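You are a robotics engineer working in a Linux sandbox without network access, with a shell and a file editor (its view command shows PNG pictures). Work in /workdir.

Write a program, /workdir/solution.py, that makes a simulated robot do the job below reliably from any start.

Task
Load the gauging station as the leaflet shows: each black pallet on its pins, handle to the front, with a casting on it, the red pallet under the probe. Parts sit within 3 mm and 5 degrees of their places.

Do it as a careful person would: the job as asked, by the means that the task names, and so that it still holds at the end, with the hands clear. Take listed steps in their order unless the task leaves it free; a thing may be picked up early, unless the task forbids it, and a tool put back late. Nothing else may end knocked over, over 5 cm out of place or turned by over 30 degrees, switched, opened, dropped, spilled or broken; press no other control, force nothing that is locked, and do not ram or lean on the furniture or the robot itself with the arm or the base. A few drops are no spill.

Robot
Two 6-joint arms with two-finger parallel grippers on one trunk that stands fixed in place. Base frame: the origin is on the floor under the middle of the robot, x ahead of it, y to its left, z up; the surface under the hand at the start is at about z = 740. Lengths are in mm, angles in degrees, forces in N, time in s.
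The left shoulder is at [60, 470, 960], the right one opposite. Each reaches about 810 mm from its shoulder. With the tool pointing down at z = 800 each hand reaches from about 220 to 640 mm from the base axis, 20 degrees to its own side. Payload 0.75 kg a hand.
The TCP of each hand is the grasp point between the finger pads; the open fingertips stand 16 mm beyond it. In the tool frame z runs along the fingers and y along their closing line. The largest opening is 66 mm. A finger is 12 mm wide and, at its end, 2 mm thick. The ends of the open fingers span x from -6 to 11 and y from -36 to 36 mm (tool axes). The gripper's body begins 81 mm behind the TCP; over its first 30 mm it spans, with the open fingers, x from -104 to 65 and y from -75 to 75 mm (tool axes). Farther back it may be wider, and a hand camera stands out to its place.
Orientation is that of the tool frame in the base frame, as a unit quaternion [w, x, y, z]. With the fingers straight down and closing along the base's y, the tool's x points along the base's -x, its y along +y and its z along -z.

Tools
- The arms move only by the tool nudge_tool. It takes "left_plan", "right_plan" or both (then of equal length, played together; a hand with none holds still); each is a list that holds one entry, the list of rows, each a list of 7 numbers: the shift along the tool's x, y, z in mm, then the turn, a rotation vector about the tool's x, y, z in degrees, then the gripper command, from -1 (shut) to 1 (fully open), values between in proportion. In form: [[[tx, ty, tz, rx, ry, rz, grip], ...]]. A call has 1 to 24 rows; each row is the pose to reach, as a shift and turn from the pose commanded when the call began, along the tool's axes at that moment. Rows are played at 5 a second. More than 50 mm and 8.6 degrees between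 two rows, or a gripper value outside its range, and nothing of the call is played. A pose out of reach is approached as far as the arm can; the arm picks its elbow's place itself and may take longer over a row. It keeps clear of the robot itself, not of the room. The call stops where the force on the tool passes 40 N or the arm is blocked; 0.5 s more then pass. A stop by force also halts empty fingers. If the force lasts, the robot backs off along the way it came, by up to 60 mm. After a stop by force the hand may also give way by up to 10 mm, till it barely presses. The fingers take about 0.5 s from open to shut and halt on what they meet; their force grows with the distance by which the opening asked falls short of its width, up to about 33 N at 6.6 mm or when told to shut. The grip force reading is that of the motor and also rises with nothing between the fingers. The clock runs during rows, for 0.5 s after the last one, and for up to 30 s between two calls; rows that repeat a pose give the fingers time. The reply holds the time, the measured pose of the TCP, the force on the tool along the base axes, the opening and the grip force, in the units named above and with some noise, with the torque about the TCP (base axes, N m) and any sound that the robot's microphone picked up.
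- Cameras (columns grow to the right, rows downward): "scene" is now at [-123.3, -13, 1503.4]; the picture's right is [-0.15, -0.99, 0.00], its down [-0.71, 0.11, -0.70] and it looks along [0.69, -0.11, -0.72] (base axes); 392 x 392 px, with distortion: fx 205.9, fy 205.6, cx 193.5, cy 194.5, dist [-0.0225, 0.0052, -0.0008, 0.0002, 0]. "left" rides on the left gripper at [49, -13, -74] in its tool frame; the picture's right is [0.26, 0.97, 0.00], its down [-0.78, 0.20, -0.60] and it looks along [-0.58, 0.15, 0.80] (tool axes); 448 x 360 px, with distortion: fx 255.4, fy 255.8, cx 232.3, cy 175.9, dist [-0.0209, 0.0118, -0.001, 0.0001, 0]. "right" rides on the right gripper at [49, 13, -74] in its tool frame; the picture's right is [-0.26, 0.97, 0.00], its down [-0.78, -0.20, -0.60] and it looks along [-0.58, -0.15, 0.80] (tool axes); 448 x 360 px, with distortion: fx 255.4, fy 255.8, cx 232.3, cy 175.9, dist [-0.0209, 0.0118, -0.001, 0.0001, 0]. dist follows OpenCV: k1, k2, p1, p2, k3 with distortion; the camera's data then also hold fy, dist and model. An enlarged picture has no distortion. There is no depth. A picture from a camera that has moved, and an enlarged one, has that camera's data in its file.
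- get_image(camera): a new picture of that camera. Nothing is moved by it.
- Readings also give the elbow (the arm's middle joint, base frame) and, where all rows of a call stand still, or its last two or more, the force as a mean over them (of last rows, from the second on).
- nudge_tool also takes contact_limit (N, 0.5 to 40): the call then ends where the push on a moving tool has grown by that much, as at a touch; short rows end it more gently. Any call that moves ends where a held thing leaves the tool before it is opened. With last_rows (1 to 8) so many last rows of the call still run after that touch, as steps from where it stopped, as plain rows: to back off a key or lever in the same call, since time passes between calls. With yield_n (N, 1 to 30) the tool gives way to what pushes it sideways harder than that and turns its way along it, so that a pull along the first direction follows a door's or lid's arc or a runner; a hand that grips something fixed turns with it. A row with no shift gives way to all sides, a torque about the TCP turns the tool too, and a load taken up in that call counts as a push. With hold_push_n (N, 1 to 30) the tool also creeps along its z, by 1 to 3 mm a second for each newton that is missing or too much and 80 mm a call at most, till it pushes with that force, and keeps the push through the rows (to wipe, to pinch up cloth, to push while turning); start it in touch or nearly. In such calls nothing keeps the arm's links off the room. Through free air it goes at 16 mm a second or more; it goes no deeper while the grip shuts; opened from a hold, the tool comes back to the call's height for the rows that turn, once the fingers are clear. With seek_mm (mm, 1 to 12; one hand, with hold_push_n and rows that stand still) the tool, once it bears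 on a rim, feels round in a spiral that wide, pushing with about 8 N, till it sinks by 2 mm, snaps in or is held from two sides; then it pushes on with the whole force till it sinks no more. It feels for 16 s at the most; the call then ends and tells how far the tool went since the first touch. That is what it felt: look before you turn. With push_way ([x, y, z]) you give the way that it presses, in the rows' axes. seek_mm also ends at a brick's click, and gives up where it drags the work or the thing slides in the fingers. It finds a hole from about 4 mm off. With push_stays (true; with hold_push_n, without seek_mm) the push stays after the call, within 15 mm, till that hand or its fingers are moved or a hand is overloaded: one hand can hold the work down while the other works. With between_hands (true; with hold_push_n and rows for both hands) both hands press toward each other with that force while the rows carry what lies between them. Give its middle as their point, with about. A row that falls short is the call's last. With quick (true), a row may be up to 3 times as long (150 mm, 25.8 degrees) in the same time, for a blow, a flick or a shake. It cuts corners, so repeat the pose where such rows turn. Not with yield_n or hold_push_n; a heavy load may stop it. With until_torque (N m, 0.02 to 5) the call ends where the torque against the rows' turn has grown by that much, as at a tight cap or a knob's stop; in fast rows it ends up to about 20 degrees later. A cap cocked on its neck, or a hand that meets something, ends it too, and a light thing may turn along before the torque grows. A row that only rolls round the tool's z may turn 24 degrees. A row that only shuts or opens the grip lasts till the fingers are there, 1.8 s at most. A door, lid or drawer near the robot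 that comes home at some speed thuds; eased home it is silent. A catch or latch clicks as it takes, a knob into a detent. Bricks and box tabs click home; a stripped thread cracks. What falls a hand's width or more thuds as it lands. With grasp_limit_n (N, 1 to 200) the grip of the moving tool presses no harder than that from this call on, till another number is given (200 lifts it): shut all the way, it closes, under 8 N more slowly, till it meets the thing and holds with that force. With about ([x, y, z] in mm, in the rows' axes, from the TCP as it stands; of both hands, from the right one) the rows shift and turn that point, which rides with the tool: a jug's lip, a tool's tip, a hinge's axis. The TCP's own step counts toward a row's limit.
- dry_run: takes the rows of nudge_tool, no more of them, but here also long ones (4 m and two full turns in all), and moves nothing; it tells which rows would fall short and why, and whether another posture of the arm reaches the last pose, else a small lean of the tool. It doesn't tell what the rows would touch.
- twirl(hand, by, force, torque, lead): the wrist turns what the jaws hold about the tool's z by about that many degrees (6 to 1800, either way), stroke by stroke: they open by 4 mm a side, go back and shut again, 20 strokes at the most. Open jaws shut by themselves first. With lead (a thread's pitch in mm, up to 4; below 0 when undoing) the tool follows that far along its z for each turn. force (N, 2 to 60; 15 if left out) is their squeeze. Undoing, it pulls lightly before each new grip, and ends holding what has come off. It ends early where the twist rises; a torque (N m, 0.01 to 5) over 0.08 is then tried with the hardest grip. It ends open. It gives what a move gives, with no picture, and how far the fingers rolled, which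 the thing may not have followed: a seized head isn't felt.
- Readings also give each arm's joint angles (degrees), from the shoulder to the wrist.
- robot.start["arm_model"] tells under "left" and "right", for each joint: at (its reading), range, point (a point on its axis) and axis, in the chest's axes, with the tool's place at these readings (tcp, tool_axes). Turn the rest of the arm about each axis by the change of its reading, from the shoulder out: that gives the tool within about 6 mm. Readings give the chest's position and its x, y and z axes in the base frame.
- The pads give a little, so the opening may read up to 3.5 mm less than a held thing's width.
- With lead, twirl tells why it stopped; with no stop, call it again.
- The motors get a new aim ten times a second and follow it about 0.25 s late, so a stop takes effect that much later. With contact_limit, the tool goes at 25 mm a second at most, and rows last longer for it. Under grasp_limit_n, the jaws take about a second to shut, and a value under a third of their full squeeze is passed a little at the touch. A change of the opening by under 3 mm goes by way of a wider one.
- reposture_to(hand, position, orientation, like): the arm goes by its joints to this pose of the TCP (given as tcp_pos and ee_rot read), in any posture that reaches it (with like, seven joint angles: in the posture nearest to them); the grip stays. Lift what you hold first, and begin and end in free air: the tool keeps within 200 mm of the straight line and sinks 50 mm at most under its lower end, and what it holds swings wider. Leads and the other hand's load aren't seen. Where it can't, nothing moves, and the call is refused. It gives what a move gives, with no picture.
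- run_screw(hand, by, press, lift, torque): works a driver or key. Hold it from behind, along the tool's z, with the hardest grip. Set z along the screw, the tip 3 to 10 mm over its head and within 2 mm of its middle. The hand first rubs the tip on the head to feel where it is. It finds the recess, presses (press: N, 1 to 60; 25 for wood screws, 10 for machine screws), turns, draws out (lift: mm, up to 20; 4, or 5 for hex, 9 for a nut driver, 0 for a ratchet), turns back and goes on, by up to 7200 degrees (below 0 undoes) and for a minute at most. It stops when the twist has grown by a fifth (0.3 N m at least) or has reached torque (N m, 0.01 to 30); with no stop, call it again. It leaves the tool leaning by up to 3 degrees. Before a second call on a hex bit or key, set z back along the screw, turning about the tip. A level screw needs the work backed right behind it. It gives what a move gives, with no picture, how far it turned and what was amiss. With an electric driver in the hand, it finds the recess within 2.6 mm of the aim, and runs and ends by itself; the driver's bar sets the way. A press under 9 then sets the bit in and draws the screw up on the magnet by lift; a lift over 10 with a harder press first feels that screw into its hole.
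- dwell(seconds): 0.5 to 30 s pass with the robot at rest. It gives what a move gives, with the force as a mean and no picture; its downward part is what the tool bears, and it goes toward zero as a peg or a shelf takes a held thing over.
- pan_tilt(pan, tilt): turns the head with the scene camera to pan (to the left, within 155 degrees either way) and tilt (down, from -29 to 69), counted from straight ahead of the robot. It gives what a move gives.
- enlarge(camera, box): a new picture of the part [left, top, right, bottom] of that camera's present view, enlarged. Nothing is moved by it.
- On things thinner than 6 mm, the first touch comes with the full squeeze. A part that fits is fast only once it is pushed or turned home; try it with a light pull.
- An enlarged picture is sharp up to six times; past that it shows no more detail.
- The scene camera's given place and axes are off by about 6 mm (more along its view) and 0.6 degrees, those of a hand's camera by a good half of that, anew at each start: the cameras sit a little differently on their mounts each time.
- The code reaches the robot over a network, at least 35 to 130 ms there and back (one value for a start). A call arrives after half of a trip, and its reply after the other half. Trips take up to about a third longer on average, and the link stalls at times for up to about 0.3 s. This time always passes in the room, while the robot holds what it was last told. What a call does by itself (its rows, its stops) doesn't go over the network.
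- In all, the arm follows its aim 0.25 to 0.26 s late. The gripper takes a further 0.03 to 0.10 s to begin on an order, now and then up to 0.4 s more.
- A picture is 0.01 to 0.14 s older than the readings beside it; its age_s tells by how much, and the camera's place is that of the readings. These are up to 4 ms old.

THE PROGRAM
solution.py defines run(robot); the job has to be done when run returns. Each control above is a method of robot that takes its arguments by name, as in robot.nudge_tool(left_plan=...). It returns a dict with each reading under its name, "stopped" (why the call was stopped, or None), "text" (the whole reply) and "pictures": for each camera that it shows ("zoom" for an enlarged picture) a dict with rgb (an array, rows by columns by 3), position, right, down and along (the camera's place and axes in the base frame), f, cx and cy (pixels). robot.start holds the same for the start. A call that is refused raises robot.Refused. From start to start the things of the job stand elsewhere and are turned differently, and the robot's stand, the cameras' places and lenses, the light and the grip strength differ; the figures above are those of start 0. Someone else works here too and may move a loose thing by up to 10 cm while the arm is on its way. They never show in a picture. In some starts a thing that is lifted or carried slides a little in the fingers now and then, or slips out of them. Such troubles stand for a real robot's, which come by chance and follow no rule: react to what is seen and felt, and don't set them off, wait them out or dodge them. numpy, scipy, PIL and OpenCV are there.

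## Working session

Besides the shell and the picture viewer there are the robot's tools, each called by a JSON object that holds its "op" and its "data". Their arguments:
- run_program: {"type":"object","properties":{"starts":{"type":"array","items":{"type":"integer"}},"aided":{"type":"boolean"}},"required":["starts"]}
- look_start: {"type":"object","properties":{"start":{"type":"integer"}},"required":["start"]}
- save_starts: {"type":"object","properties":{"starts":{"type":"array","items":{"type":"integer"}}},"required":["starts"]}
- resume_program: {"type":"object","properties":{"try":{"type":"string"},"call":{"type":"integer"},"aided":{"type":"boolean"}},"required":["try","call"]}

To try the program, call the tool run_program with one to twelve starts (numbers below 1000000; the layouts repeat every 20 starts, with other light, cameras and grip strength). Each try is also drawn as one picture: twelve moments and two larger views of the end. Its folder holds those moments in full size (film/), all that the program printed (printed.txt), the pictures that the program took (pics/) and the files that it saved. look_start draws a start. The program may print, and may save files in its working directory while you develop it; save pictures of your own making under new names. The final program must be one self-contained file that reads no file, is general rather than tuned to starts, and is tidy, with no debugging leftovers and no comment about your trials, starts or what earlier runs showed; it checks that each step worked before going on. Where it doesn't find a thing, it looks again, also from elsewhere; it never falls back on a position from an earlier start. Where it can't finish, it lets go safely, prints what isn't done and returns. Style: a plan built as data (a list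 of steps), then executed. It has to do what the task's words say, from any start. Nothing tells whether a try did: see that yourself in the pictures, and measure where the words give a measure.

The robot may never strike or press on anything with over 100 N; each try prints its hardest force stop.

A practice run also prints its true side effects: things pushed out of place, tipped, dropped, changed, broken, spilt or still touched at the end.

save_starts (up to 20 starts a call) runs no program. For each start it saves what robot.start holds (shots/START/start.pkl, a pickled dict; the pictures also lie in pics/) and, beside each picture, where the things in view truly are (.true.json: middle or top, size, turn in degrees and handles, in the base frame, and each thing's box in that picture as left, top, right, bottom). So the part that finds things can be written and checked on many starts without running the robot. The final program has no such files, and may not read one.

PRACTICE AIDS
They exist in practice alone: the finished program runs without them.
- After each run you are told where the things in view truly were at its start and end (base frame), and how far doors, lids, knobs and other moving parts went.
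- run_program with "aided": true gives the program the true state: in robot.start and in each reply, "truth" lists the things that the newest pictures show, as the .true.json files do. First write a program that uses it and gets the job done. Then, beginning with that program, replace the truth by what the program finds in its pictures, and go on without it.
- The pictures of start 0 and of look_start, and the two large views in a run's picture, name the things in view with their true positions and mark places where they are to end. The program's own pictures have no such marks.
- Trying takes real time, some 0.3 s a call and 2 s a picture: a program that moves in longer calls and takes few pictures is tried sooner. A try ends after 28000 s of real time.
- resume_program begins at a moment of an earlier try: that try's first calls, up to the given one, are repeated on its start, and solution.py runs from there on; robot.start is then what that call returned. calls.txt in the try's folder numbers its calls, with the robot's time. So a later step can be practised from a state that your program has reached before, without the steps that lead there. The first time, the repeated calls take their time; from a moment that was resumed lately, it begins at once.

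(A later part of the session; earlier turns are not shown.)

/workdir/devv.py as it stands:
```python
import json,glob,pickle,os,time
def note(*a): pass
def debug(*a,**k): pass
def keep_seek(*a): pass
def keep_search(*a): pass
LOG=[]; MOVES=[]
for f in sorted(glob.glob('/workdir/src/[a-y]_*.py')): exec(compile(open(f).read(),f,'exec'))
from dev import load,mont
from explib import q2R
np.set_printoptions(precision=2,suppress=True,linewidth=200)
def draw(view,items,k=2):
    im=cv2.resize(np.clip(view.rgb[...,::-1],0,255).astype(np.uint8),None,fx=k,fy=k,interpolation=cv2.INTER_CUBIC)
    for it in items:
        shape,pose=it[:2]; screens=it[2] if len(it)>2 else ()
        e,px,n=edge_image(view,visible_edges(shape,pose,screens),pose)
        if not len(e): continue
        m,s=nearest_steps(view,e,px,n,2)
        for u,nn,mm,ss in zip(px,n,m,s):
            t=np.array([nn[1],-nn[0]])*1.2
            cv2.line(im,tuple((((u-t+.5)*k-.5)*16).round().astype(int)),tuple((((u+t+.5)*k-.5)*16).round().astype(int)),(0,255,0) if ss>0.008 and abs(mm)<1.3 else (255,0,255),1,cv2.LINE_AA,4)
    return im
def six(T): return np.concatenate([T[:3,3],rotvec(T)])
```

```bash
cd /workdir && wc -l src/*.py && cat src/g_plan.py
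```

```text
   85 src/a_base.py
  273 src/b_shapes.py
  199 src/c_vision.py
  155 src/d_arm.py
  275 src/e_survey.py
  161 src/f_hand.py
  292 src/g_plan.py
  376 src/h_cell.py
   35 src/z_run.py
 1851 total

# ---------------------------------------------------------------- room to move

MARGIN = 32.0  # kept on the way, where the hand's place is known from the motors alone


def body_clearance(hand, place, things, limit):
    """How near the gripper's body and the arm come to the things and the table."""
    elbow, wrist, _ = hand.links(hand.joints(place))
    body, arm = apply(place, GRIPPER.skin), np.vstack([np.linspace(end, elbow, 10) for end in (hand.shoulder, wrist)])
    return min(nearest(body, things, limit), body[:, 2].min() - TABLE_Z, nearest(arm, things, limit + 38) - 38)


def platform_clearance(hand, place, limit):
    """The robot keeps its hands off its platform by their readings, and as if they were fully open."""
    return PLATFORM.distance(apply(hand.reading(place), np.vstack([GRIPPER.skin, fingers_shape(FULL_OPENING).skin])), limit)


def clearance(hand, place, things, limit=MARGIN):
    """How near the hand, its arm and its load come to anything."""
    points = apply(place, fingers_shape(round(hand.width)).skin)
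    if hand.load:
        points = np.vstack([points, apply(place @ hand.hold, hand.load.shape.skin)])
    return min(body_clearance(hand, place, things, limit), platform_clearance(hand, place, limit),
               nearest(points, things, limit), PLATFORM.distance(points, limit), points[:, 2].min() - TABLE_Z)


def raised(hand, place, height):
    """A place lifted to a height and drawn in toward the shoulder as far as the arm's reach asks."""
    if height <= place[2, 3]:
        return place
    place = shifted(place, z=height - place[2, 3])
    inward = hand.shoulder[:2] - (place[:2, 3] - WRIST_TO_TCP * place[:2, 2])
    for _ in range(40):
        if hand.angles(place)[2] > JOINT_RANGE[2, 0] + 4:
            break
        place = shifted(place, *(5 * inward / norm(inward)))
    return place


def standoff(place, distance):
    """A place back from another, half along the fingers and half upward."""
    way = [0, 0, 1] - place[:3, 2]
    return shifted(place, *(distance * way / norm(way)))


def sweep(hand, first, last, keep_level):
    """A smooth way between two places, by the joints or with the load kept level; empty if there is none."""
    start, end = hand.angles(first), hand.angles(last)
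    span = max(gap(first, last)[0] / 22, np.abs((end - start) / [2.5, 2.5, 3, 5, 5, 6]).max())
    shares = eased(1 + int(1.5 * span))
    path = [hand.in_room(hand.pose_at(start + share * (end - start))) for share in shares]
    if not keep_level:
        return path
    yaw = yaw_of(last @ inv(first))
    for swing in (yaw, yaw - 360 * np.sign(yaw)):
        lean = rotvec(turn((0, 0, -swing)) @ last[:3, :3] @ first[:3, :3].T)
        turns = [turn((0, 0, share * swing)) @ turn(share * lean) @ first[:3, :3] for share in shares]
        level_path = [frame(place[:3, 3] + WRIST_TO_TCP * (axes[:, 2] - place[:3, 2]), axes) for place, axes in zip(path, turns)]
        leeway = hand.leeway([first] + level_path)
        if np.abs(np.diff(hand.angles([first] + level_path), axis=0)).max() < 12 \
                and leeway.min() > min(0, leeway[0], leeway[-1]) - 1:
            return level_path
    return []


# A way's height, and its middle stop: how far along, how much of the turn is done, and how far toward the robot.
DETOURS = sorted(itertools.product((0, 830, 860, 900, 950, 1000, 1060, 1130),
                                   [(0, 0, 0), *itertools.product((0.2, 0.6, 0.9, 1.15), (0, 0.5, 1), (70, 130, 190))]),
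                 key=lambda detour: max(detour[0], 800) + 0.3 * detour[1][2])


def route(hand, start, goal, things, keep_level=False):
    """The lowest way from start to goal that keeps the margin, as far as its ends do; empty if there is none."""
    ends, lifts = [(end, clearance(hand, end, things)) for end in (start, goal)], {}

    def is_clear(place):
        wanted = min([MARGIN] + [room + 0.15 * gap(place, end)[0] for end, room in ends])
        return clearance(hand, place, things) > wanted - 4

    for height, (share, turned, pull) in DETOURS:
        if 0 < height <= min(start[2, 3], goal[2, 3]):
            continue
        if height not in lifts:
            lifts[height] = [raised(hand, start, height), raised(hand, goal, height)]
        stops = lifts[height]
        if pull:
            position = blend(*stops, share)[:3, 3] - [pull, 0, 0]
            position[2] = max(stop[2, 3] for stop in stops)
            stops = [stops[0], frame(position, blend(*stops, turned)[:3, :3]), stops[1]]
        if not all(stop is start or stop is goal or hand.leeway(stop) > -3 and is_clear(stop) for stop in stops):
            continue
        legs = [sweep(hand, first, last, keep_level) for first, last in zip([start] + stops, stops + [goal]) if first is not last]
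        path = [place for leg in legs for place in leg]
        if all(legs) and all(map(is_clear, path[4::8] + path[::8] + path[2::4])):
            return path
    return []


# ---------------------------------------------------------------- where to watch from

def lookouts(hand, centre, scenes, obstacles):
    """Places from which the hand's camera sees much of each scene (things, and others before them), the best first."""
    choices = []
    for distance, slope, heading in itertools.product((220, 270, 330, 400), (25, 38, 50, 60), range(0, 360, 15)):
        axes = tool(heading, slope)
        camera = frame(centre - distance * axes[:, 2], axes)
        turns = [axes @ turn((0, 0, spin)) @ turn((0, 14, 0)) for spin in range(-150, 151, 30)]
        places = [frame(camera[:3, 3] - each @ hand.mount[:3, 3], each) for each in turns]
        places = [(leeway, place) for leeway, place in zip(hand.leeway(places), places) if leeway > 3]
        if places and nearest(camera[None, :3, 3], obstacles, 60) >= 60:
            seen = [outlines(things, others, camera)[:, :3] for things, others in scenes]
            seen = [points[norm(points - centre, axis=1) < 170] for points in seen]
            for leeway, place in places:
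                counts = np.array([min(hand.in_view(place, points), 160) for points in seen])
                choices.append((counts.min() * counts.mean() * min(leeway + 40, 60) * (130 - slope) / max(distance, 300), place))
    for _, place in sorted(choices, key=lambda choice: -choice[0]):
        if clearance(hand, place, obstacles, 50) >= 50:
            yield place


# ---------------------------------------------------------------- choosing grips

@dataclass(eq=False)
class Grip:
    """A way to hold a kind of thing."""
    pose: np.ndarray  # the tool's, in the thing's frame
    liking: float
    opening: float
    width: tuple  # what the fingers read when they hold it


@dataclass
class Handling:
    """How a kind of thing is held and brought to its seat."""
    grips: list
    makeshifts: list  # weaker grips, only to get it out of an awkward place
    turns: list  # the turns about its z that leave it the same
    entry: float  # how high over its seat it meets the pins or the spigot
    last: float  # to what height over its seat it is lowered
    play: tuple  # how high and how tilted it may be when it is let go
    approach: list  # (x, z) from its seat: where it is looked at on its way in


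def pallet_grips(x, z, liking, opening, width, lean=0, most=50, headings=(-90, 90)):
    """Fingers that close along a pallet's length, unless headings turn them, so that its weight can't swing it.

    Their ends are at x and z; they tilt to the side by up to most, and lean back toward the handle's end."""
    grips = []
    for heading, tilt in itertools.product(headings, range(-most, most + 1, 10)):
        axes = turn((0, -lean, 0)) @ tool(heading, tilt)
        tips = np.array([x, 0, z + 4.5 * abs(np.sin(np.radians(tilt)))])
        grips.append(Grip(frame(tips - axes @ FINGERTIP, axes), liking * (1 - abs(tilt) / 250), opening, width))
    return grips


def casting_grip(tilt, depth, liking):
    """Castings are held across their wall, between the lugs."""
    axes = tool(0, tilt)
    return Grip(frame([0, 0, depth] - axes @ (FINGERTIP - [0, 0, 6]), axes), liking * (1 - abs(tilt) / 200), FULL_OPENING, (45, 58))


def pallet_handling(z, liking, opening, width, approach):
    """Pallets are held by the ends of their handle, or by the round fitting on their top."""
    grips = pallet_grips(-69.2, 15.8, 1.0, FULL_OPENING, (55, 60)) + pallet_grips(0, z, liking, opening, width)
    grips += pallet_grips(-68.2, 10.0, 0.7, FULL_OPENING, (58.5, 64), lean=17, most=20)
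    makeshifts = pallet_grips(0, z, liking / 2, opening, width, headings=(0, 45, 135, 180, -135, -45))
    return Handling(grips, makeshifts, [0], PIN_HEIGHT, -2, (0, 3.5), approach)


HANDLING = {
    "black": pallet_handling(21.5, 0.7, 28, (14, 19), [(0, 42), (0, 11)]),
    "red": pallet_handling(21, 0.9, 54, (36, 42), [(-105, 32), (-55, 14), (0, 11)]),
    "casting": Handling([casting_grip(tilt, *kind) for tilt in range(-50, 51, 10) for kind in ((10, 1.0), (15, 0.7))], [],
                        list(range(0, 360, LUG_PITCH)), SPIGOT_TOP - BOSS_TOP, 0.5, (6.5, 16), [(0, 44), (0, 17)]),
}
LOOK_DISTANCES = (80, 28)  # from where a hand looks at what it is about to grip
STRAIGHT_UP = [(0, 0, 38)]
RELAY_LIKING = 0.6  # for setting a thing down on its way and gripping it anew


def way_out(thing, things):
    """Shifts that lead a thing into free air: straight up, or sideways where the probe's bridge stands over it."""
    def room(stops):
        return min(apart(thing.moved(shift), things[:1], 6)
                   for first, last in zip(stops, stops[1:]) for shift in np.linspace(first, last, 10))

    if room([(0, 0, 25), (0, 0, 110)]) > 1:
        return STRAIGHT_UP
    rise, along = np.array([0, 0, max(0, 11 - fall(thing, things))]), things[0].pose[:3, 1]
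    return max(([rise, rise + side * 55 * along, rise + side * 110 * along + [0, 0, 18]] for side in (-1, 1)), key=room)


@dataclass
class Hold:
    """A way to hold a thing where it is taken or left."""
    hand: Hand
    grip: Grip
    pose: np.ndarray  # the thing's
    way: list  # shifts from there into free air
    seating: bool = False
    score: float = 1.0

    @property
    def place(self):
        return self.pose @ self.grip.pose

    @property
    def hover(self):
        return shifted(self.place, *self.way[-1])

    def room(self, things):
        """From 0 to 1, how much room the hand has for it."""
        hand, place = self.hand, self.place
        places = [place, standoff(place, LOOK_DISTANCES[0])] + [shifted(place, *shift) for shift in self.way]
        score = min(1.0, hand.leeway(places).min() / 18)
        for place in places:
            if score > 0:
                fingers = apply(place, fingers_shape(self.grip.opening).skin)
                score = min(score, (platform_clearance(hand, place, 27) - 3) / 24, (nearest(fingers, things, 11) - 2) / 9,
                            (fingers[:, 2].min() - TABLE_Z + 5) / 3, (body_clearance(hand, place, things, 24) - 5) / 19)
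        return score


def holds(hands, kind, pose, way, things, seating):
    """All holds that have room, for any of the thing's like poses."""
    handling, found = HANDLING[kind], []
    for hand, grip, yaw in itertools.product(hands, handling.grips + handling.makeshifts * (not seating), handling.turns):
        hold = Hold(hand, grip, pose @ level(0, 0, 0, yaw), way, seating)
        hold.score = grip.liking * hold.room(things)
        if hold.score > 0:
            found.append(hold)
    return found


@dataclass
class Move:
    """A thing's way from one hold to another with the same grip."""
    thing: Thing
    take: Hold
    leave: Hold
    score: float


def direct_moves(thing, takes, leaves):
    """A move for each pair of holds with one hand and grip."""
    def score(take, leave):
        worse, better = sorted((take.score, leave.score))
        return worse * better ** 0.3 * (1.1 - gap(take.pose, leave.pose)[1] / 900)

    return [Move(thing, take, leave, score(take, leave)) for take in takes for leave in leaves
            if take.hand is leave.hand and take.grip is leave.grip]


def free_centres(kind, things):
    """Where a part may be set down: on the table round the station, and a casting in the tray as well."""
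    centres = [apply(things[0].pose, (x, y, 0)) for x in range(-220, 81, 30) for y in range(-520, 351, 30)]
    centres = [centre for centre in centres if centre[0] > 270 and nearest(centre[None] + [0, 0, 10], things, 65) >= 65]
    trays = [thing for thing in things if thing.kind == "tray" and kind == "casting"]
    return centres + [apply(tray.pose, (0, y, TRAY_FLOOR)) for tray in trays for y in range(-100, 101, 20)]


def relay_moves(thing, takes, leaves, things, count=6):
    """Moves to a free spot from where one of the leaves' grips leads on, or at least the hand that is to go on."""
    centres, turns = free_centres(thing.kind, things), HANDLING[thing.kind].turns
    if not (takes and leaves and centres):
        return []
    leaves = leaves + [Hold(hand, grip, thing.pose, STRAIGHT_UP, score=0.1) for grip in HANDLING[thing.kind].grips
                       for hand in {hold.hand for hold in leaves} - {hold.hand for hold in takes}]
    margin = 15 if thing.kind == "casting" else 25
    spots = np.array([[level(*centre, yaw) for yaw in range(0, 360, 20)] for centre in centres])
    firsts, seconds = (np.array([np.minimum(hold.score, hold.hand.leeway(spots @ hold.grip.pose) / 22) for hold in each])
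                       for each in (takes, leaves))
    onward = np.max([np.roll(seconds.max(axis=0), yaw // 20, axis=1) for yaw in turns], axis=0)
    hopes = np.minimum(firsts.max(axis=0), onward) * (1 - norm(spots[..., :3, 3] - thing.pose[:3, 3], axis=-1) / 1500)
    moves = []
    for index in np.argsort(-hopes, axis=None)[:1500]:
        where = np.unravel_index(index, hopes.shape)
        spot, take = spots[where], takes[firsts[:, where[0], where[1]].argmax()]
        if hopes[where] < 0.03 or sum(move.score > RELAY_LIKING * (hopes[where] - 0.15) for move in moves) >= count:
            break
        if nearest(apply(spot, thing.shape.skin), things, margin) < margin:
            continue
        leave = Hold(take.hand, take.grip, spot, STRAIGHT_UP)
        score, rooms = min(hopes[where], leave.room(things)), []
        for yaw in turns if score > 0 else []:
            second = seconds[:, where[0], (where[1] + yaw // 20) % hopes.shape[1]]
            best = leaves[second.argmax()]
            rooms.append(min(second.max(), Hold(best.hand, best.grip, spot @ level(0, 0, 0, yaw), STRAIGHT_UP).room(things)))
        if max(rooms, default=0) > 0:
            moves.append(Move(thing, take, leave, RELAY_LIKING * min(score, max(rooms)) * (1 - gap(take.pose, spot)[1] / 900)))
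    return moves
```

```bash
cd /workdir && cat g7.py && cat par.sh && cat build.sh
```

```text
from devv import *
import sys
class Rb:
    start=pickle.load(open('shots/0/start.pkl','rb'))
def nm(h): 
    z=h.grip.pose[:3,2]; return f"{h.hand.name[0]}{h.grip.pose[0,3]:.0f}/{np.degrees(np.arcsin(z[1] if abs(z[1])>.01 else z[0])):.0f}{'L' if h.grip.width[0]==58.5 else ''}"
PLAN=[Step(k,n) for k,n in [('black',2),('black',1),('black',0),('casting',2),('casting',1),('casting',0),('red',3)]]
def sim(s):
    C=Cell(Rb,PLAN); L=C.layout; L.things=[Thing(k,p) for k,p in pickle.load(open(f'survey/{s}/found2.pkl','rb'))]; C.o=[]
    def travel(hand,goal,path=None):
        th=C.obstacles(hand)
        path=path or hand.load and route(hand,hand.place,goal,th,True) or route(hand,hand.place,goal,th)
        if not path: raise Trouble('NOROUTE')
        if hand.load:
            P=np.array([(p@hand.hold)[:3,3] for p in path]); C.o[-1]+=f" [x{P[:,0].min():.0f}/{min(P[0,0],P[-1,0]):.0f} z{P[:,2].max():.0f}]"
        hand.pose=goal
    def take(t,a):
        h=a.hand; t.pose=a.pose; travel(h,standoff(a.place,80)); h.pose=a.hover; h.carry(t,a.grip); h.width=np.mean(a.grip.width); C.o.append(f'{t.kind[0]} {nm(a)}:{a.raw:.2f}')
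    def leave(b):
        h=b.hand; h.load.pose=b.pose; h.carry(None); h.width=b.grip.opening; h.pose=standoff(b.place,80)
    def set_down(b): travel(b.hand,b.hover); leave(b); C.o[-1]+=f'>{b.pose[:2,3].round().astype(int)}'
    def seat(step,b):
        h=b.hand; e=C.other(h); t=h.load; travel(h,b.hover); C.post_watcher(b); cam=e.camera; d=cam[:3,3]-b.pose[:3,3]
        cnt=[e.in_view(e.place,outlines(p[-1:],L.besides(t)+p[:-1],cam)[:,:3]) for p in (h.parts(),h.parts(b.place))]
        M=L.landmarks(); pts=outlines(M,L.besides(t,*M)+h.parts(),cam)[:,:3]; cnt.append(e.in_view(e.place,pts[norm(pts-b.pose[:3,3],axis=1)<170]))
        C.o[-1]+=f"/{b.raw:.2f} e{norm(d):.0f}/{np.degrees(np.arcsin(d[2]/norm(d))):.0f}/{min(cnt)}"
        leave(b); L.seated[step]=t; park(e)
    def park(h): travel(h,h.rest); h.width=66
    C.travel,C.take,C.set_down,C.seat,C.park=travel,take,set_down,seat,park
    for h in C.hands: h.pose=h.rest
    return C
if __name__=='__main__':
  for s in map(int,sys.argv[1:]):
    t0=time.time(); C=sim(s)
    try:
        for k in range(14):
            if C.steps_left(): C.advance(C.steps_left()[0])
    except (Trouble,Stuck) as e: C.o.append(f'!!{e}')
    print(s,f'{time.time()-t0:.0f}s',' | '.join(C.o),flush=True)
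#!/bin/bash
# par.sh script.py : all 20 layouts on two processors
export OMP_NUM_THREADS=1 OPENBLAS_NUM_THREADS=1
python3 $1 0 1 2 3 4 5 6 7 8 9 > a.txt 2>&1 & python3 $1 10 11 12 13 14 15 16 17 18 19 > b.txt 2>&1; wait; cat a.txt b.txt
#!/bin/bash
# build.sh: development build | build.sh final | build.sh test.py (instead of z_run) | build.sh + extra.py (appended)
cd /workdir
if [ "$1" = final ]; then cat src/[a-z]_*.py | grep -v '# DBG$' > solution.py
elif [ "$1" = + ]; then cat src/[a-z]_*.py dbg.py $2 > solution.py
elif [ -n "$1" ]; then cat src/[a-y]_*.py dbg.py $1 > solution.py
else cat src/[a-z]_*.py dbg.py > solution.py; fi
```

```bash
cd /workdir && cat src/h_cell.py src/z_run.py
```

```text
# ---------------------------------------------------------------- the work

PATCH = Shape([arc(0, 0, 10, radius, DARK, count=50) for radius in (30, 70, 110)])  # a patch of the table to look at


def is_home(thing, seat, camera, above=0.0, tilt=3.5):
    """Whether a part is on its seat, or no more than that far above: not beside it, and not up on the pins or the spigot.

    A picture tells less along the line of sight than across it."""
    off, sight = inv(seat) @ thing.pose, apply(inv(seat), camera[:3, 3])
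    off[2, 3] -= np.clip(off[2, 3], 0, above)
    along, across = abs(off[:3, 3] @ sight) / norm(sight), norm(np.cross(off[:3, 3], sight)) / norm(sight)
    limits = 5, 2.2, 0.4 * HANDLING[thing.kind].entry, tilt, 3.5
    return np.less((along, across, off[2, 3], tilt_of(off), abs(yaw_of(off))), limits).all()


class Cell:
    """The two hands and the moves that load the station."""

    def __init__(self, robot, plan):
        self.plan, self.layout = plan, Layout(robot)
        self.hands = [Hand(robot, "left"), Hand(robot, "right")]
        self.shifts = []  # how far the hands were seen to be from their readings
        self.blamed = []  # hands and places that have failed
        self.relayed = np.zeros(3)  # where a part was last set down on its way

    def steps_left(self):
        return [step for step in self.plan if step not in self.layout.seated]

    def other(self, hand):
        return self.hands[hand is self.hands[0]]

    def obstacles(self, hand):
        return self.layout.besides(hand.load, self.other(hand).load) + self.other(hand).parts()

    def failures(self, hand, place, distance=15, angle=14):
        """How often it has failed near this place."""
        return sum(hand is each and np.less(gap(place, there), (distance, angle)).all() for each, there in self.blamed)

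    # ---- getting about

    def prepare(self):
        for hand in self.hands:
            hand.go(hand.rest, 40)
            for yaw in (25, -25):  # another background for the fingers
                if hand.calibrate():
                    break
                hand.go(hand.rest @ level(0, 0, 0, yaw))
            hand.reposture(hand.rest)
        self.layout.find_station()

    def trust_readings(self, hand):
        """Take a hand to be off its readings by no more than is usual."""
        hand.shift, hand.twist = np.median(self.shifts or [np.zeros(3)], axis=0), np.eye(3)

    def travel(self, hand, goal, path=None):
        things = self.obstacles(hand)
        path = path or hand.load and route(hand, hand.place, goal, things, True) or route(hand, hand.place, goal, things)
        if not path:
            raise Trouble(f"the {hand.name} hand has no free way", hand, goal)
        arrived = hand.follow(hand.reading(path))
        self.check_grip(hand)
        if not arrived:
            raise Trouble(f"the {hand.name} hand didn't get to its place", hand, goal)

    def park(self, hand):
        for _ in range(4):
            try:
                if gap(hand.pose, hand.rest)[0] > 30:
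                    self.travel(hand, shifted(hand.rest, *hand.shift))
                break
            except Trouble as trouble:
                print(trouble)
                hand.move(raised(hand, hand.place, hand.place[2, 3] + 40), 8, free=False)
        self.trust_readings(hand)
        if hand.opening != FULL_OPENING:
            hand.grip(FULL_OPENING)
        hand.reposture(hand.rest)

    def post(self, hand, centre, scenes, obstacles):
        """Bring a hand to where its camera sees the scenes well; false if there is no such place."""
        places = itertools.islice(lookouts(hand, centre, scenes, obstacles), 60)
        for place in sorted(places, key=lambda place: self.failures(hand, place, 70, 180))[:15]:
            path = route(hand, hand.place, place, self.obstacles(hand))
            if path:
                self.travel(hand, place, path)
                return True
        return False

    # ---- knowing where the things are

    def survey(self):
        """Look at the whole table from the head, then with a hand's camera while a part is missing."""
        layout = self.layout
        layout.review()
        for centre in layout.hiding_places():
            if any(map(layout.lacks, PARTS)):
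                self.look_round(centre)
        layout.confirm_steps()
        note('things', ' '.join(t.kind[0] + '*' * (t in layout.seated.values()) + '?' * bool(t in layout.loose() and is_askew(t)) for t in layout.things))  # DBG

    def look_round(self, centre):
        layout, hand = self.layout, min(self.hands, key=lambda each: norm(each.shoulder - centre))
        try:
            if self.post(hand, centre, [([Thing("patch", frame(centre), PATCH)], layout.things)], self.obstacles(hand)):
                view = hand.look()
                with contextlib.suppress(Trouble):
                    hand.sight([view], layout.landmarks(), layout.besides(*layout.landmarks()), frame(centre), 45)
                view.pose = hand.camera
                layout.search(view, hand.parts()[1:2])
                debug('round', view, [(t.shape, inv(view.pose) @ t.pose) for t in layout.things])  # DBG
        except Trouble as trouble:
            print(trouble)
        self.park(hand)

    # ---- one part from one place to another

    def choose(self, thing, takes, to_seat):
        """The best of the takes, with a hold to leave the part: on its seat if it may go there, or else on the table."""
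        layout, things = self.layout, self.layout.besides(thing)
        seat = layout.seat_of(next(step for step in self.steps_left() if step.kind == thing.kind))
        x, z = HANDLING[thing.kind].approach[0]
        leaves = holds(self.hands, thing.kind, seat, [seat[:3, :3] @ (x, 0, z)], things if to_seat else things[:1], True)
        for group in (takes, leaves):
            scores = np.array([hold.score * 0.4 ** self.failures(hold.hand, hold.place) for hold in group])
            for hold, score in zip(group, scores):
                hold.raw = score  # DBG
                hold.score = score / scores.max()
        moves = direct_moves(thing, takes, leaves) if to_seat else []
        if all(move.score < 0.45 for move in moves):
            moves += relay_moves(thing, takes, leaves, things)
        for move in sorted(moves, key=lambda move: -move.score)[:10]:
            laden = copy.copy(move.take.hand)
            laden.carry(thing, move.take.grip)
            if route(laden, move.take.hover, move.leave.hover, things + self.other(move.take.hand).parts(), True):
                return move
        return None

    def approach(self, thing, hold):
        """Bring the open fingers round a part, as the hand's own camera sees it."""
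        hand, layout = hold.hand, self.layout
        self.travel(hand, standoff(hold.place, LOOK_DISTANCES[0]))
        for distance, reach in zip(LOOK_DISTANCES, (45, 10)):
            if distance < LOOK_DISTANCES[0]:
                hand.move(standoff(hold.place, distance))
            before = hand.place
            try:
                hand.sight([hand.look()], [thing], layout.besides(thing), thing.pose, reach)
                if gap(before, hand.place)[0] > 0.8 * reach or norm(rotvec(hand.twist)) > 14:
                    thing.pose, hand.place = before @ inv(hand.place) @ thing.pose, before
                    raise Trouble(f"the {NOUNS[thing.kind]} isn't where it was seen")
            except Trouble as trouble:
                layout.doubted.append(thing)
                raise Trouble(str(trouble), hand, hold.place)
        if not is_askew(thing):
            self.shifts.append(hand.shift)
            self.trust_readings(self.other(hand))
        if not hand.can_reach(hand.reading(hold.place)):
            raise Trouble(f"the {hand.name} hand can't reach the {NOUNS[thing.kind]} that way", hand, hold.place)
        hand.grip(hold.grip.opening)
        hand.move(standoff(hold.place, 8), 8)
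        for _ in range(3):
            hand.move(hold.place, 4, free=False)
            note('   at grip', six(inv(hold.pose) @ hand.place @ hand_hold(hold)))  # DBG
            if gap(hand.place, hold.place)[0] < 2.5:
                break
        if gap(hand.place, hold.place)[0] > 4.5:
            raise Trouble(f"the {hand.name} hand doesn't get round the {NOUNS[thing.kind]}", hand, hold.place)

    def take(self, thing, hold):
        hand, (low, high) = hold.hand, hold.grip.width
        thing.pose = hold.pose
        self.approach(thing, hold)
        hand.grip(0)
        note('   width', hand.width)  # DBG
        hand.carry(thing, hold.grip)
        start = hand.place
        if not low < hand.width < high:
            self.release(hand)
            raise Trouble(f"the fingers don't close rightly on the {NOUNS[thing.kind]}", hand, hold.place)
        if not self.lift(hand, hold.way):
            hand.move(start, 6, free=False)
            self.release(hand)
            raise Trouble(f"the {NOUNS[thing.kind]} doesn't come free", hand, hold.place)

    def lift(self, hand, way):
        start = hand.place
        risen = all(hand.move(shifted(start, *shift), 8) for shift in way)
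        self.check_grip(hand)
        return risen

    def check_grip(self, hand):
        """If the load has slipped out, it is to be looked for beneath the hand."""
        thing = hand.load
        if thing and hand.width < 6:
            thing.pose = hand.place @ hand.hold
            note('LOST at', six(thing.pose), 'width', hand.width)  # DBG
            self.layout.doubted.append(thing)
            hand.carry(None)
            raise Trouble(f"the {NOUNS[thing.kind]} has slipped out of the fingers")

    def release(self, hand):
        hand.load.pose = hand.place @ hand.hold
        hand.carry(None)
        hand.grip(hand.grasp.opening)
        hand.move(standoff(hand.place, LOOK_DISTANCES[0]), 8)

    def set_down(self, hold):
        hand, thing = hold.hand, hold.hand.load
        self.travel(hand, hold.hover)
        lowest = apply(hold.place @ hand.hold, thing.shape.skin)[:, 2].min() - hold.pose[2, 3]
        hand.move(shifted(hold.place, z=8 - lowest), 8)
        self.check_grip(hand)
        hand.move(shifted(hold.place, z=-3 - min(lowest, 2)), 3, free=False)
        self.release(hand)
        thing.pose, self.relayed = hold.pose, hold.pose[:3, 3]

    # ---- seating a part, while the other hand watches

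    def post_watcher(self, hold):
        hand, layout = hold.hand, self.layout
        ends, others = [hand.parts(), hand.parts(hold.place)], layout.besides(hand.load)
        scenes = [(parts[-1:], others + parts[:-1]) for parts in ends]
        scenes.append((layout.landmarks(), layout.besides(hand.load, *layout.landmarks()) + ends[0]))
        centre = np.mean([parts[-1].pose[:3, 3] for parts in ends], axis=0)
        obstacles = others + ends[0] + ends[1] + hand.parts(standoff(hold.place, LOOK_DISTANCES[0]))
        if not self.post(self.other(hand), centre, scenes, obstacles):
            raise Trouble("there is no place to watch from", hand, hold.place)

    def tie(self, hand, seat):
        """Tell the watching hand's place from the station, and the carrying hand's from its load."""
        watcher, landmarks = self.other(hand), self.layout.landmarks()
        others = self.layout.besides(hand.load, *landmarks)
        watcher.sight([watcher.look()], landmarks, others + hand.parts(), seat, 45)
        self.watch(hand, 30)
        close = watcher.zoom(apply(seat, box(-60, 60, -50, 50, -22, 0)))
        watcher.sight([close, watcher.look()], landmarks, others + hand.parts(), seat, 5)

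    def watch(self, hand, reach=15):
        """Tell a hand's place from where the other one sees its load, or else how the load has turned in it."""
        watcher, before, (*parts, carried) = self.other(hand), hand.place, hand.parts()
        seen = watcher.seek(carried, self.layout.besides(hand.load) + parts, reach)
        hand.place = seen @ inv(hand.hold)
        if norm(rotvec(hand.twist)) > 11:
            hand.place, hand.hold = before, inv(before) @ seen
            note('   TURNED', six(hand.hold @ hand.grasp.pose))  # DBG

    def post_and_tie(self, hold):
        hand, watcher = hold.hand, self.other(hold.hand)
        for _ in range(3):
            self.post_watcher(hold)
            places = hand.place, watcher.place
            try:
                return self.tie(hand, hold.pose)
            except Trouble as trouble:
                print(trouble)
                note('RETRY', trouble)  # DBG
                hand.place, watcher.place = places
                self.check_grip(hand)
                self.blamed.append((watcher, watcher.place))
        raise Trouble(f"the {NOUNS[hand.load.kind]} can't be watched going in", hand, hold.place)

    def insert(self, hold):
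        """Lower the load onto its pins or spigot, setting it right as the other hand sees it."""
        hand, seat, kind = hold.hand, hold.pose, hold.hand.load.kind
        handling, aim = HANDLING[kind], np.zeros(2)

        def goal(x, y, z):
            return seat @ frame((aim[0] + x, aim[1] + y, z)) @ inv(hand.hold)

        def offset():
            self.check_grip(hand)
            self.watch(hand)
            note('   LOAD', six(inv(seat) @ hand.place @ hand.hold), 'shift', hand.shift, 'twist', rotvec(hand.twist), 'el', hand.joints(hand.pose)[2].round(), 'aim', aim)  # DBG
            return inv(seat) @ hand.place @ hand.hold

        def bring(x, z, pace=6, **options):
            if hand.angles(goal(x, 0, z))[2] < STRETCHED:
                raise Trouble(f"the {hand.name} hand can't reach the seat that way", hand, hold.place)
            hand.move(goal(x, 0, z), pace, **options)
            return offset()

        def wiggle():
            circle = [(1.5 * np.cos(angle), 1.5 * np.sin(angle)) for angle in np.radians(np.arange(0, 720, 60))]
            hand.follow(hand.reading([goal(x, y, handling.last - 1) for x, y in circle + [(0, 0)]]), free=False)
            return offset()

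        def is_in():
            return is_home(hand.parts()[-1], seat, self.other(hand).camera, *handling.play)

        for x, z in handling.approach:
            off = bring(x, z)
        for _ in range(12):
            if is_in() or norm(off[:2, 3] - aim) < 1.6 and norm(rotvec(off)) < 2:
                off = bring(0, handling.last, 3, free=False)
                if not is_in():  # it has drifted on its way down
                    aim = np.clip(aim - 0.7 * off[:2, 3], -2.5, 2.5)
                    if off[2, 3] < handling.entry + 1:
                        wiggle()
                if is_in():
                    return
            if gap(inv(hand.hold), hand.grasp.pose)[1] > 18:
                raise Trouble(f"the {NOUNS[kind]} has turned in the fingers", hand, hold.place)
            off = bring(*handling.approach[-1], 4)
        raise Trouble(f"the {NOUNS[kind]} doesn't go in", hand, hold.place)

    def seat(self, step, hold):
        hand, watcher, thing = hold.hand, self.other(hold.hand), hold.hand.load
        self.travel(hand, hold.hover)
        self.post_and_tie(hold)
        self.insert(hold)
        self.release(hand)
        thing.pose = hold.pose
        thing.pose = watcher.seek(thing, self.layout.besides(thing) + hand.parts(), 15)
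        note('   FINAL', six(inv(hold.pose) @ thing.pose))  # DBG
        if not is_home(thing, hold.pose, watcher.camera):
            raise Trouble(f"the {NOUNS[thing.kind]} doesn't sit right")
        thing.pose, self.layout.seated[step] = hold.pose, thing
        self.park(watcher)

    def next_move(self, step):
        """Parts that lie askew come first, from the top down; then the fitting ones, till one has a fair move."""
        layout, seated, moves = self.layout, Thing(step.kind, self.layout.seat_of(step)), []
        askew = sorted(filter(is_askew, layout.loose()), key=lambda thing: -thing.points[:, 2].mean())
        fitting = [thing for thing in layout.loose() if thing.kind == step.kind and thing not in askew]
        for thing in askew + sorted(fitting, key=lambda thing: (norm(thing.pose[:3, 3] - self.relayed) > 30, thing.pose[1, 3])):
            things = layout.besides(thing)
            to_seat = thing.kind == step.kind and apart(seated, [other for other in askew if other is not thing], 10) >= 10
            if to_seat or thing in askew:
                move = self.choose(thing, holds(self.hands, thing.kind, thing.pose, way_out(thing, things), things, False), to_seat)
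                if move and (thing in askew or move.score > 0.3):
                    return move
                moves += [move] if move else []
        if not moves:
            raise Stuck(f"no {NOUNS[step.kind]} can be brought to its seat")
        return max(moves, key=lambda move: move.score)

    def advance(self, step):
        """One move toward a step."""
        move = self.next_move(step)
        note('move', move.thing.kind, move.take.hand.name, round(move.score, 2), 'raw', round(move.take.raw, 2), round(getattr(move.leave, 'raw', 0), 2), 'grip z', move.take.grip.pose[:3, 2], 'at', move.take.grip.pose[0, 3].round(), 'seat' if move.leave.seating else move.leave.pose[:2, 3], 'from', six(move.thing.pose))  # DBG
        self.take(move.thing, move.take)
        if move.leave.seating:
            self.seat(step, move.leave)
        else:
            self.set_down(move.leave)
        self.park(move.take.hand)

    # ---- after a mishap

    def put_away(self, hand):
        """Set the load on a free spot; failing that, lower it onto what lies beneath."""
        thing, things = hand.load, self.layout.besides(hand.load)
        try:
            self.lift(hand, way_out(hand.parts()[-1], things))
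            thing.pose = hand.place @ hand.hold
            move = self.choose(thing, [Hold(hand, hand.grasp, thing.pose, [(0, 0, 0)])], False)
            if move:
                self.set_down(move.leave)
        except Trouble as trouble:
            print(trouble)
        if hand.load:
            hand.move(shifted(hand.place, z=-fall(hand.parts()[-1], things) - 2), 4, free=False)
            self.release(hand)

    def recover(self, trouble):
        """Put down what is still held, and get both hands out of the way."""
        if isinstance(trouble, Trouble) and trouble.blame:
            self.blamed.append(trouble.blame)
        for hand in sorted(self.hands, key=lambda each: each.load is not None):
            if hand.load:
                self.put_away(hand)
            elif gap(hand.pose, hand.rest)[0] > 30 and clearance(hand, hand.place, self.obstacles(hand)) < MARGIN:
                hand.move(standoff(hand.place, 40), 8)
            self.park(hand)


# ---------------------------------------------------------------- the plan

# As on the leaflet: the black pallets, then a casting on each, then the red pallet.
PLAN = [Step("black", 2), Step("black", 1), Step("black", 0),
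        Step("casting", 2), Step("casting", 1), Step("casting", 0),
        Step("red", 3)]
MOST_MOVES = 40


def run(robot):
    cell = Cell(robot, PLAN)
    try:
        cell.prepare()
        cell.survey()
        for _ in range(MOST_MOVES):
            if not cell.steps_left():
                break
            step = cell.steps_left()[0]
            note('=====', step, round(time.time() - T0), 'call', robot.calls)  # DBG
            try:
                cell.advance(step)
            except (Trouble, robot.Refused) as trouble:
                print(f"For the {step}: {trouble}.")
                note('TROUBLE', trouble)  # DBG
                cell.recover(trouble)
            cell.survey()
    except Stuck as reason:
        print(f"Giving up: {reason}.")
    for step in cell.steps_left():
        print(f"Not done: {step}.")
    if not cell.steps_left():
        print("The station is loaded.")
    note(round(time.time() - T0), round(time.process_time()))  # DBG
```

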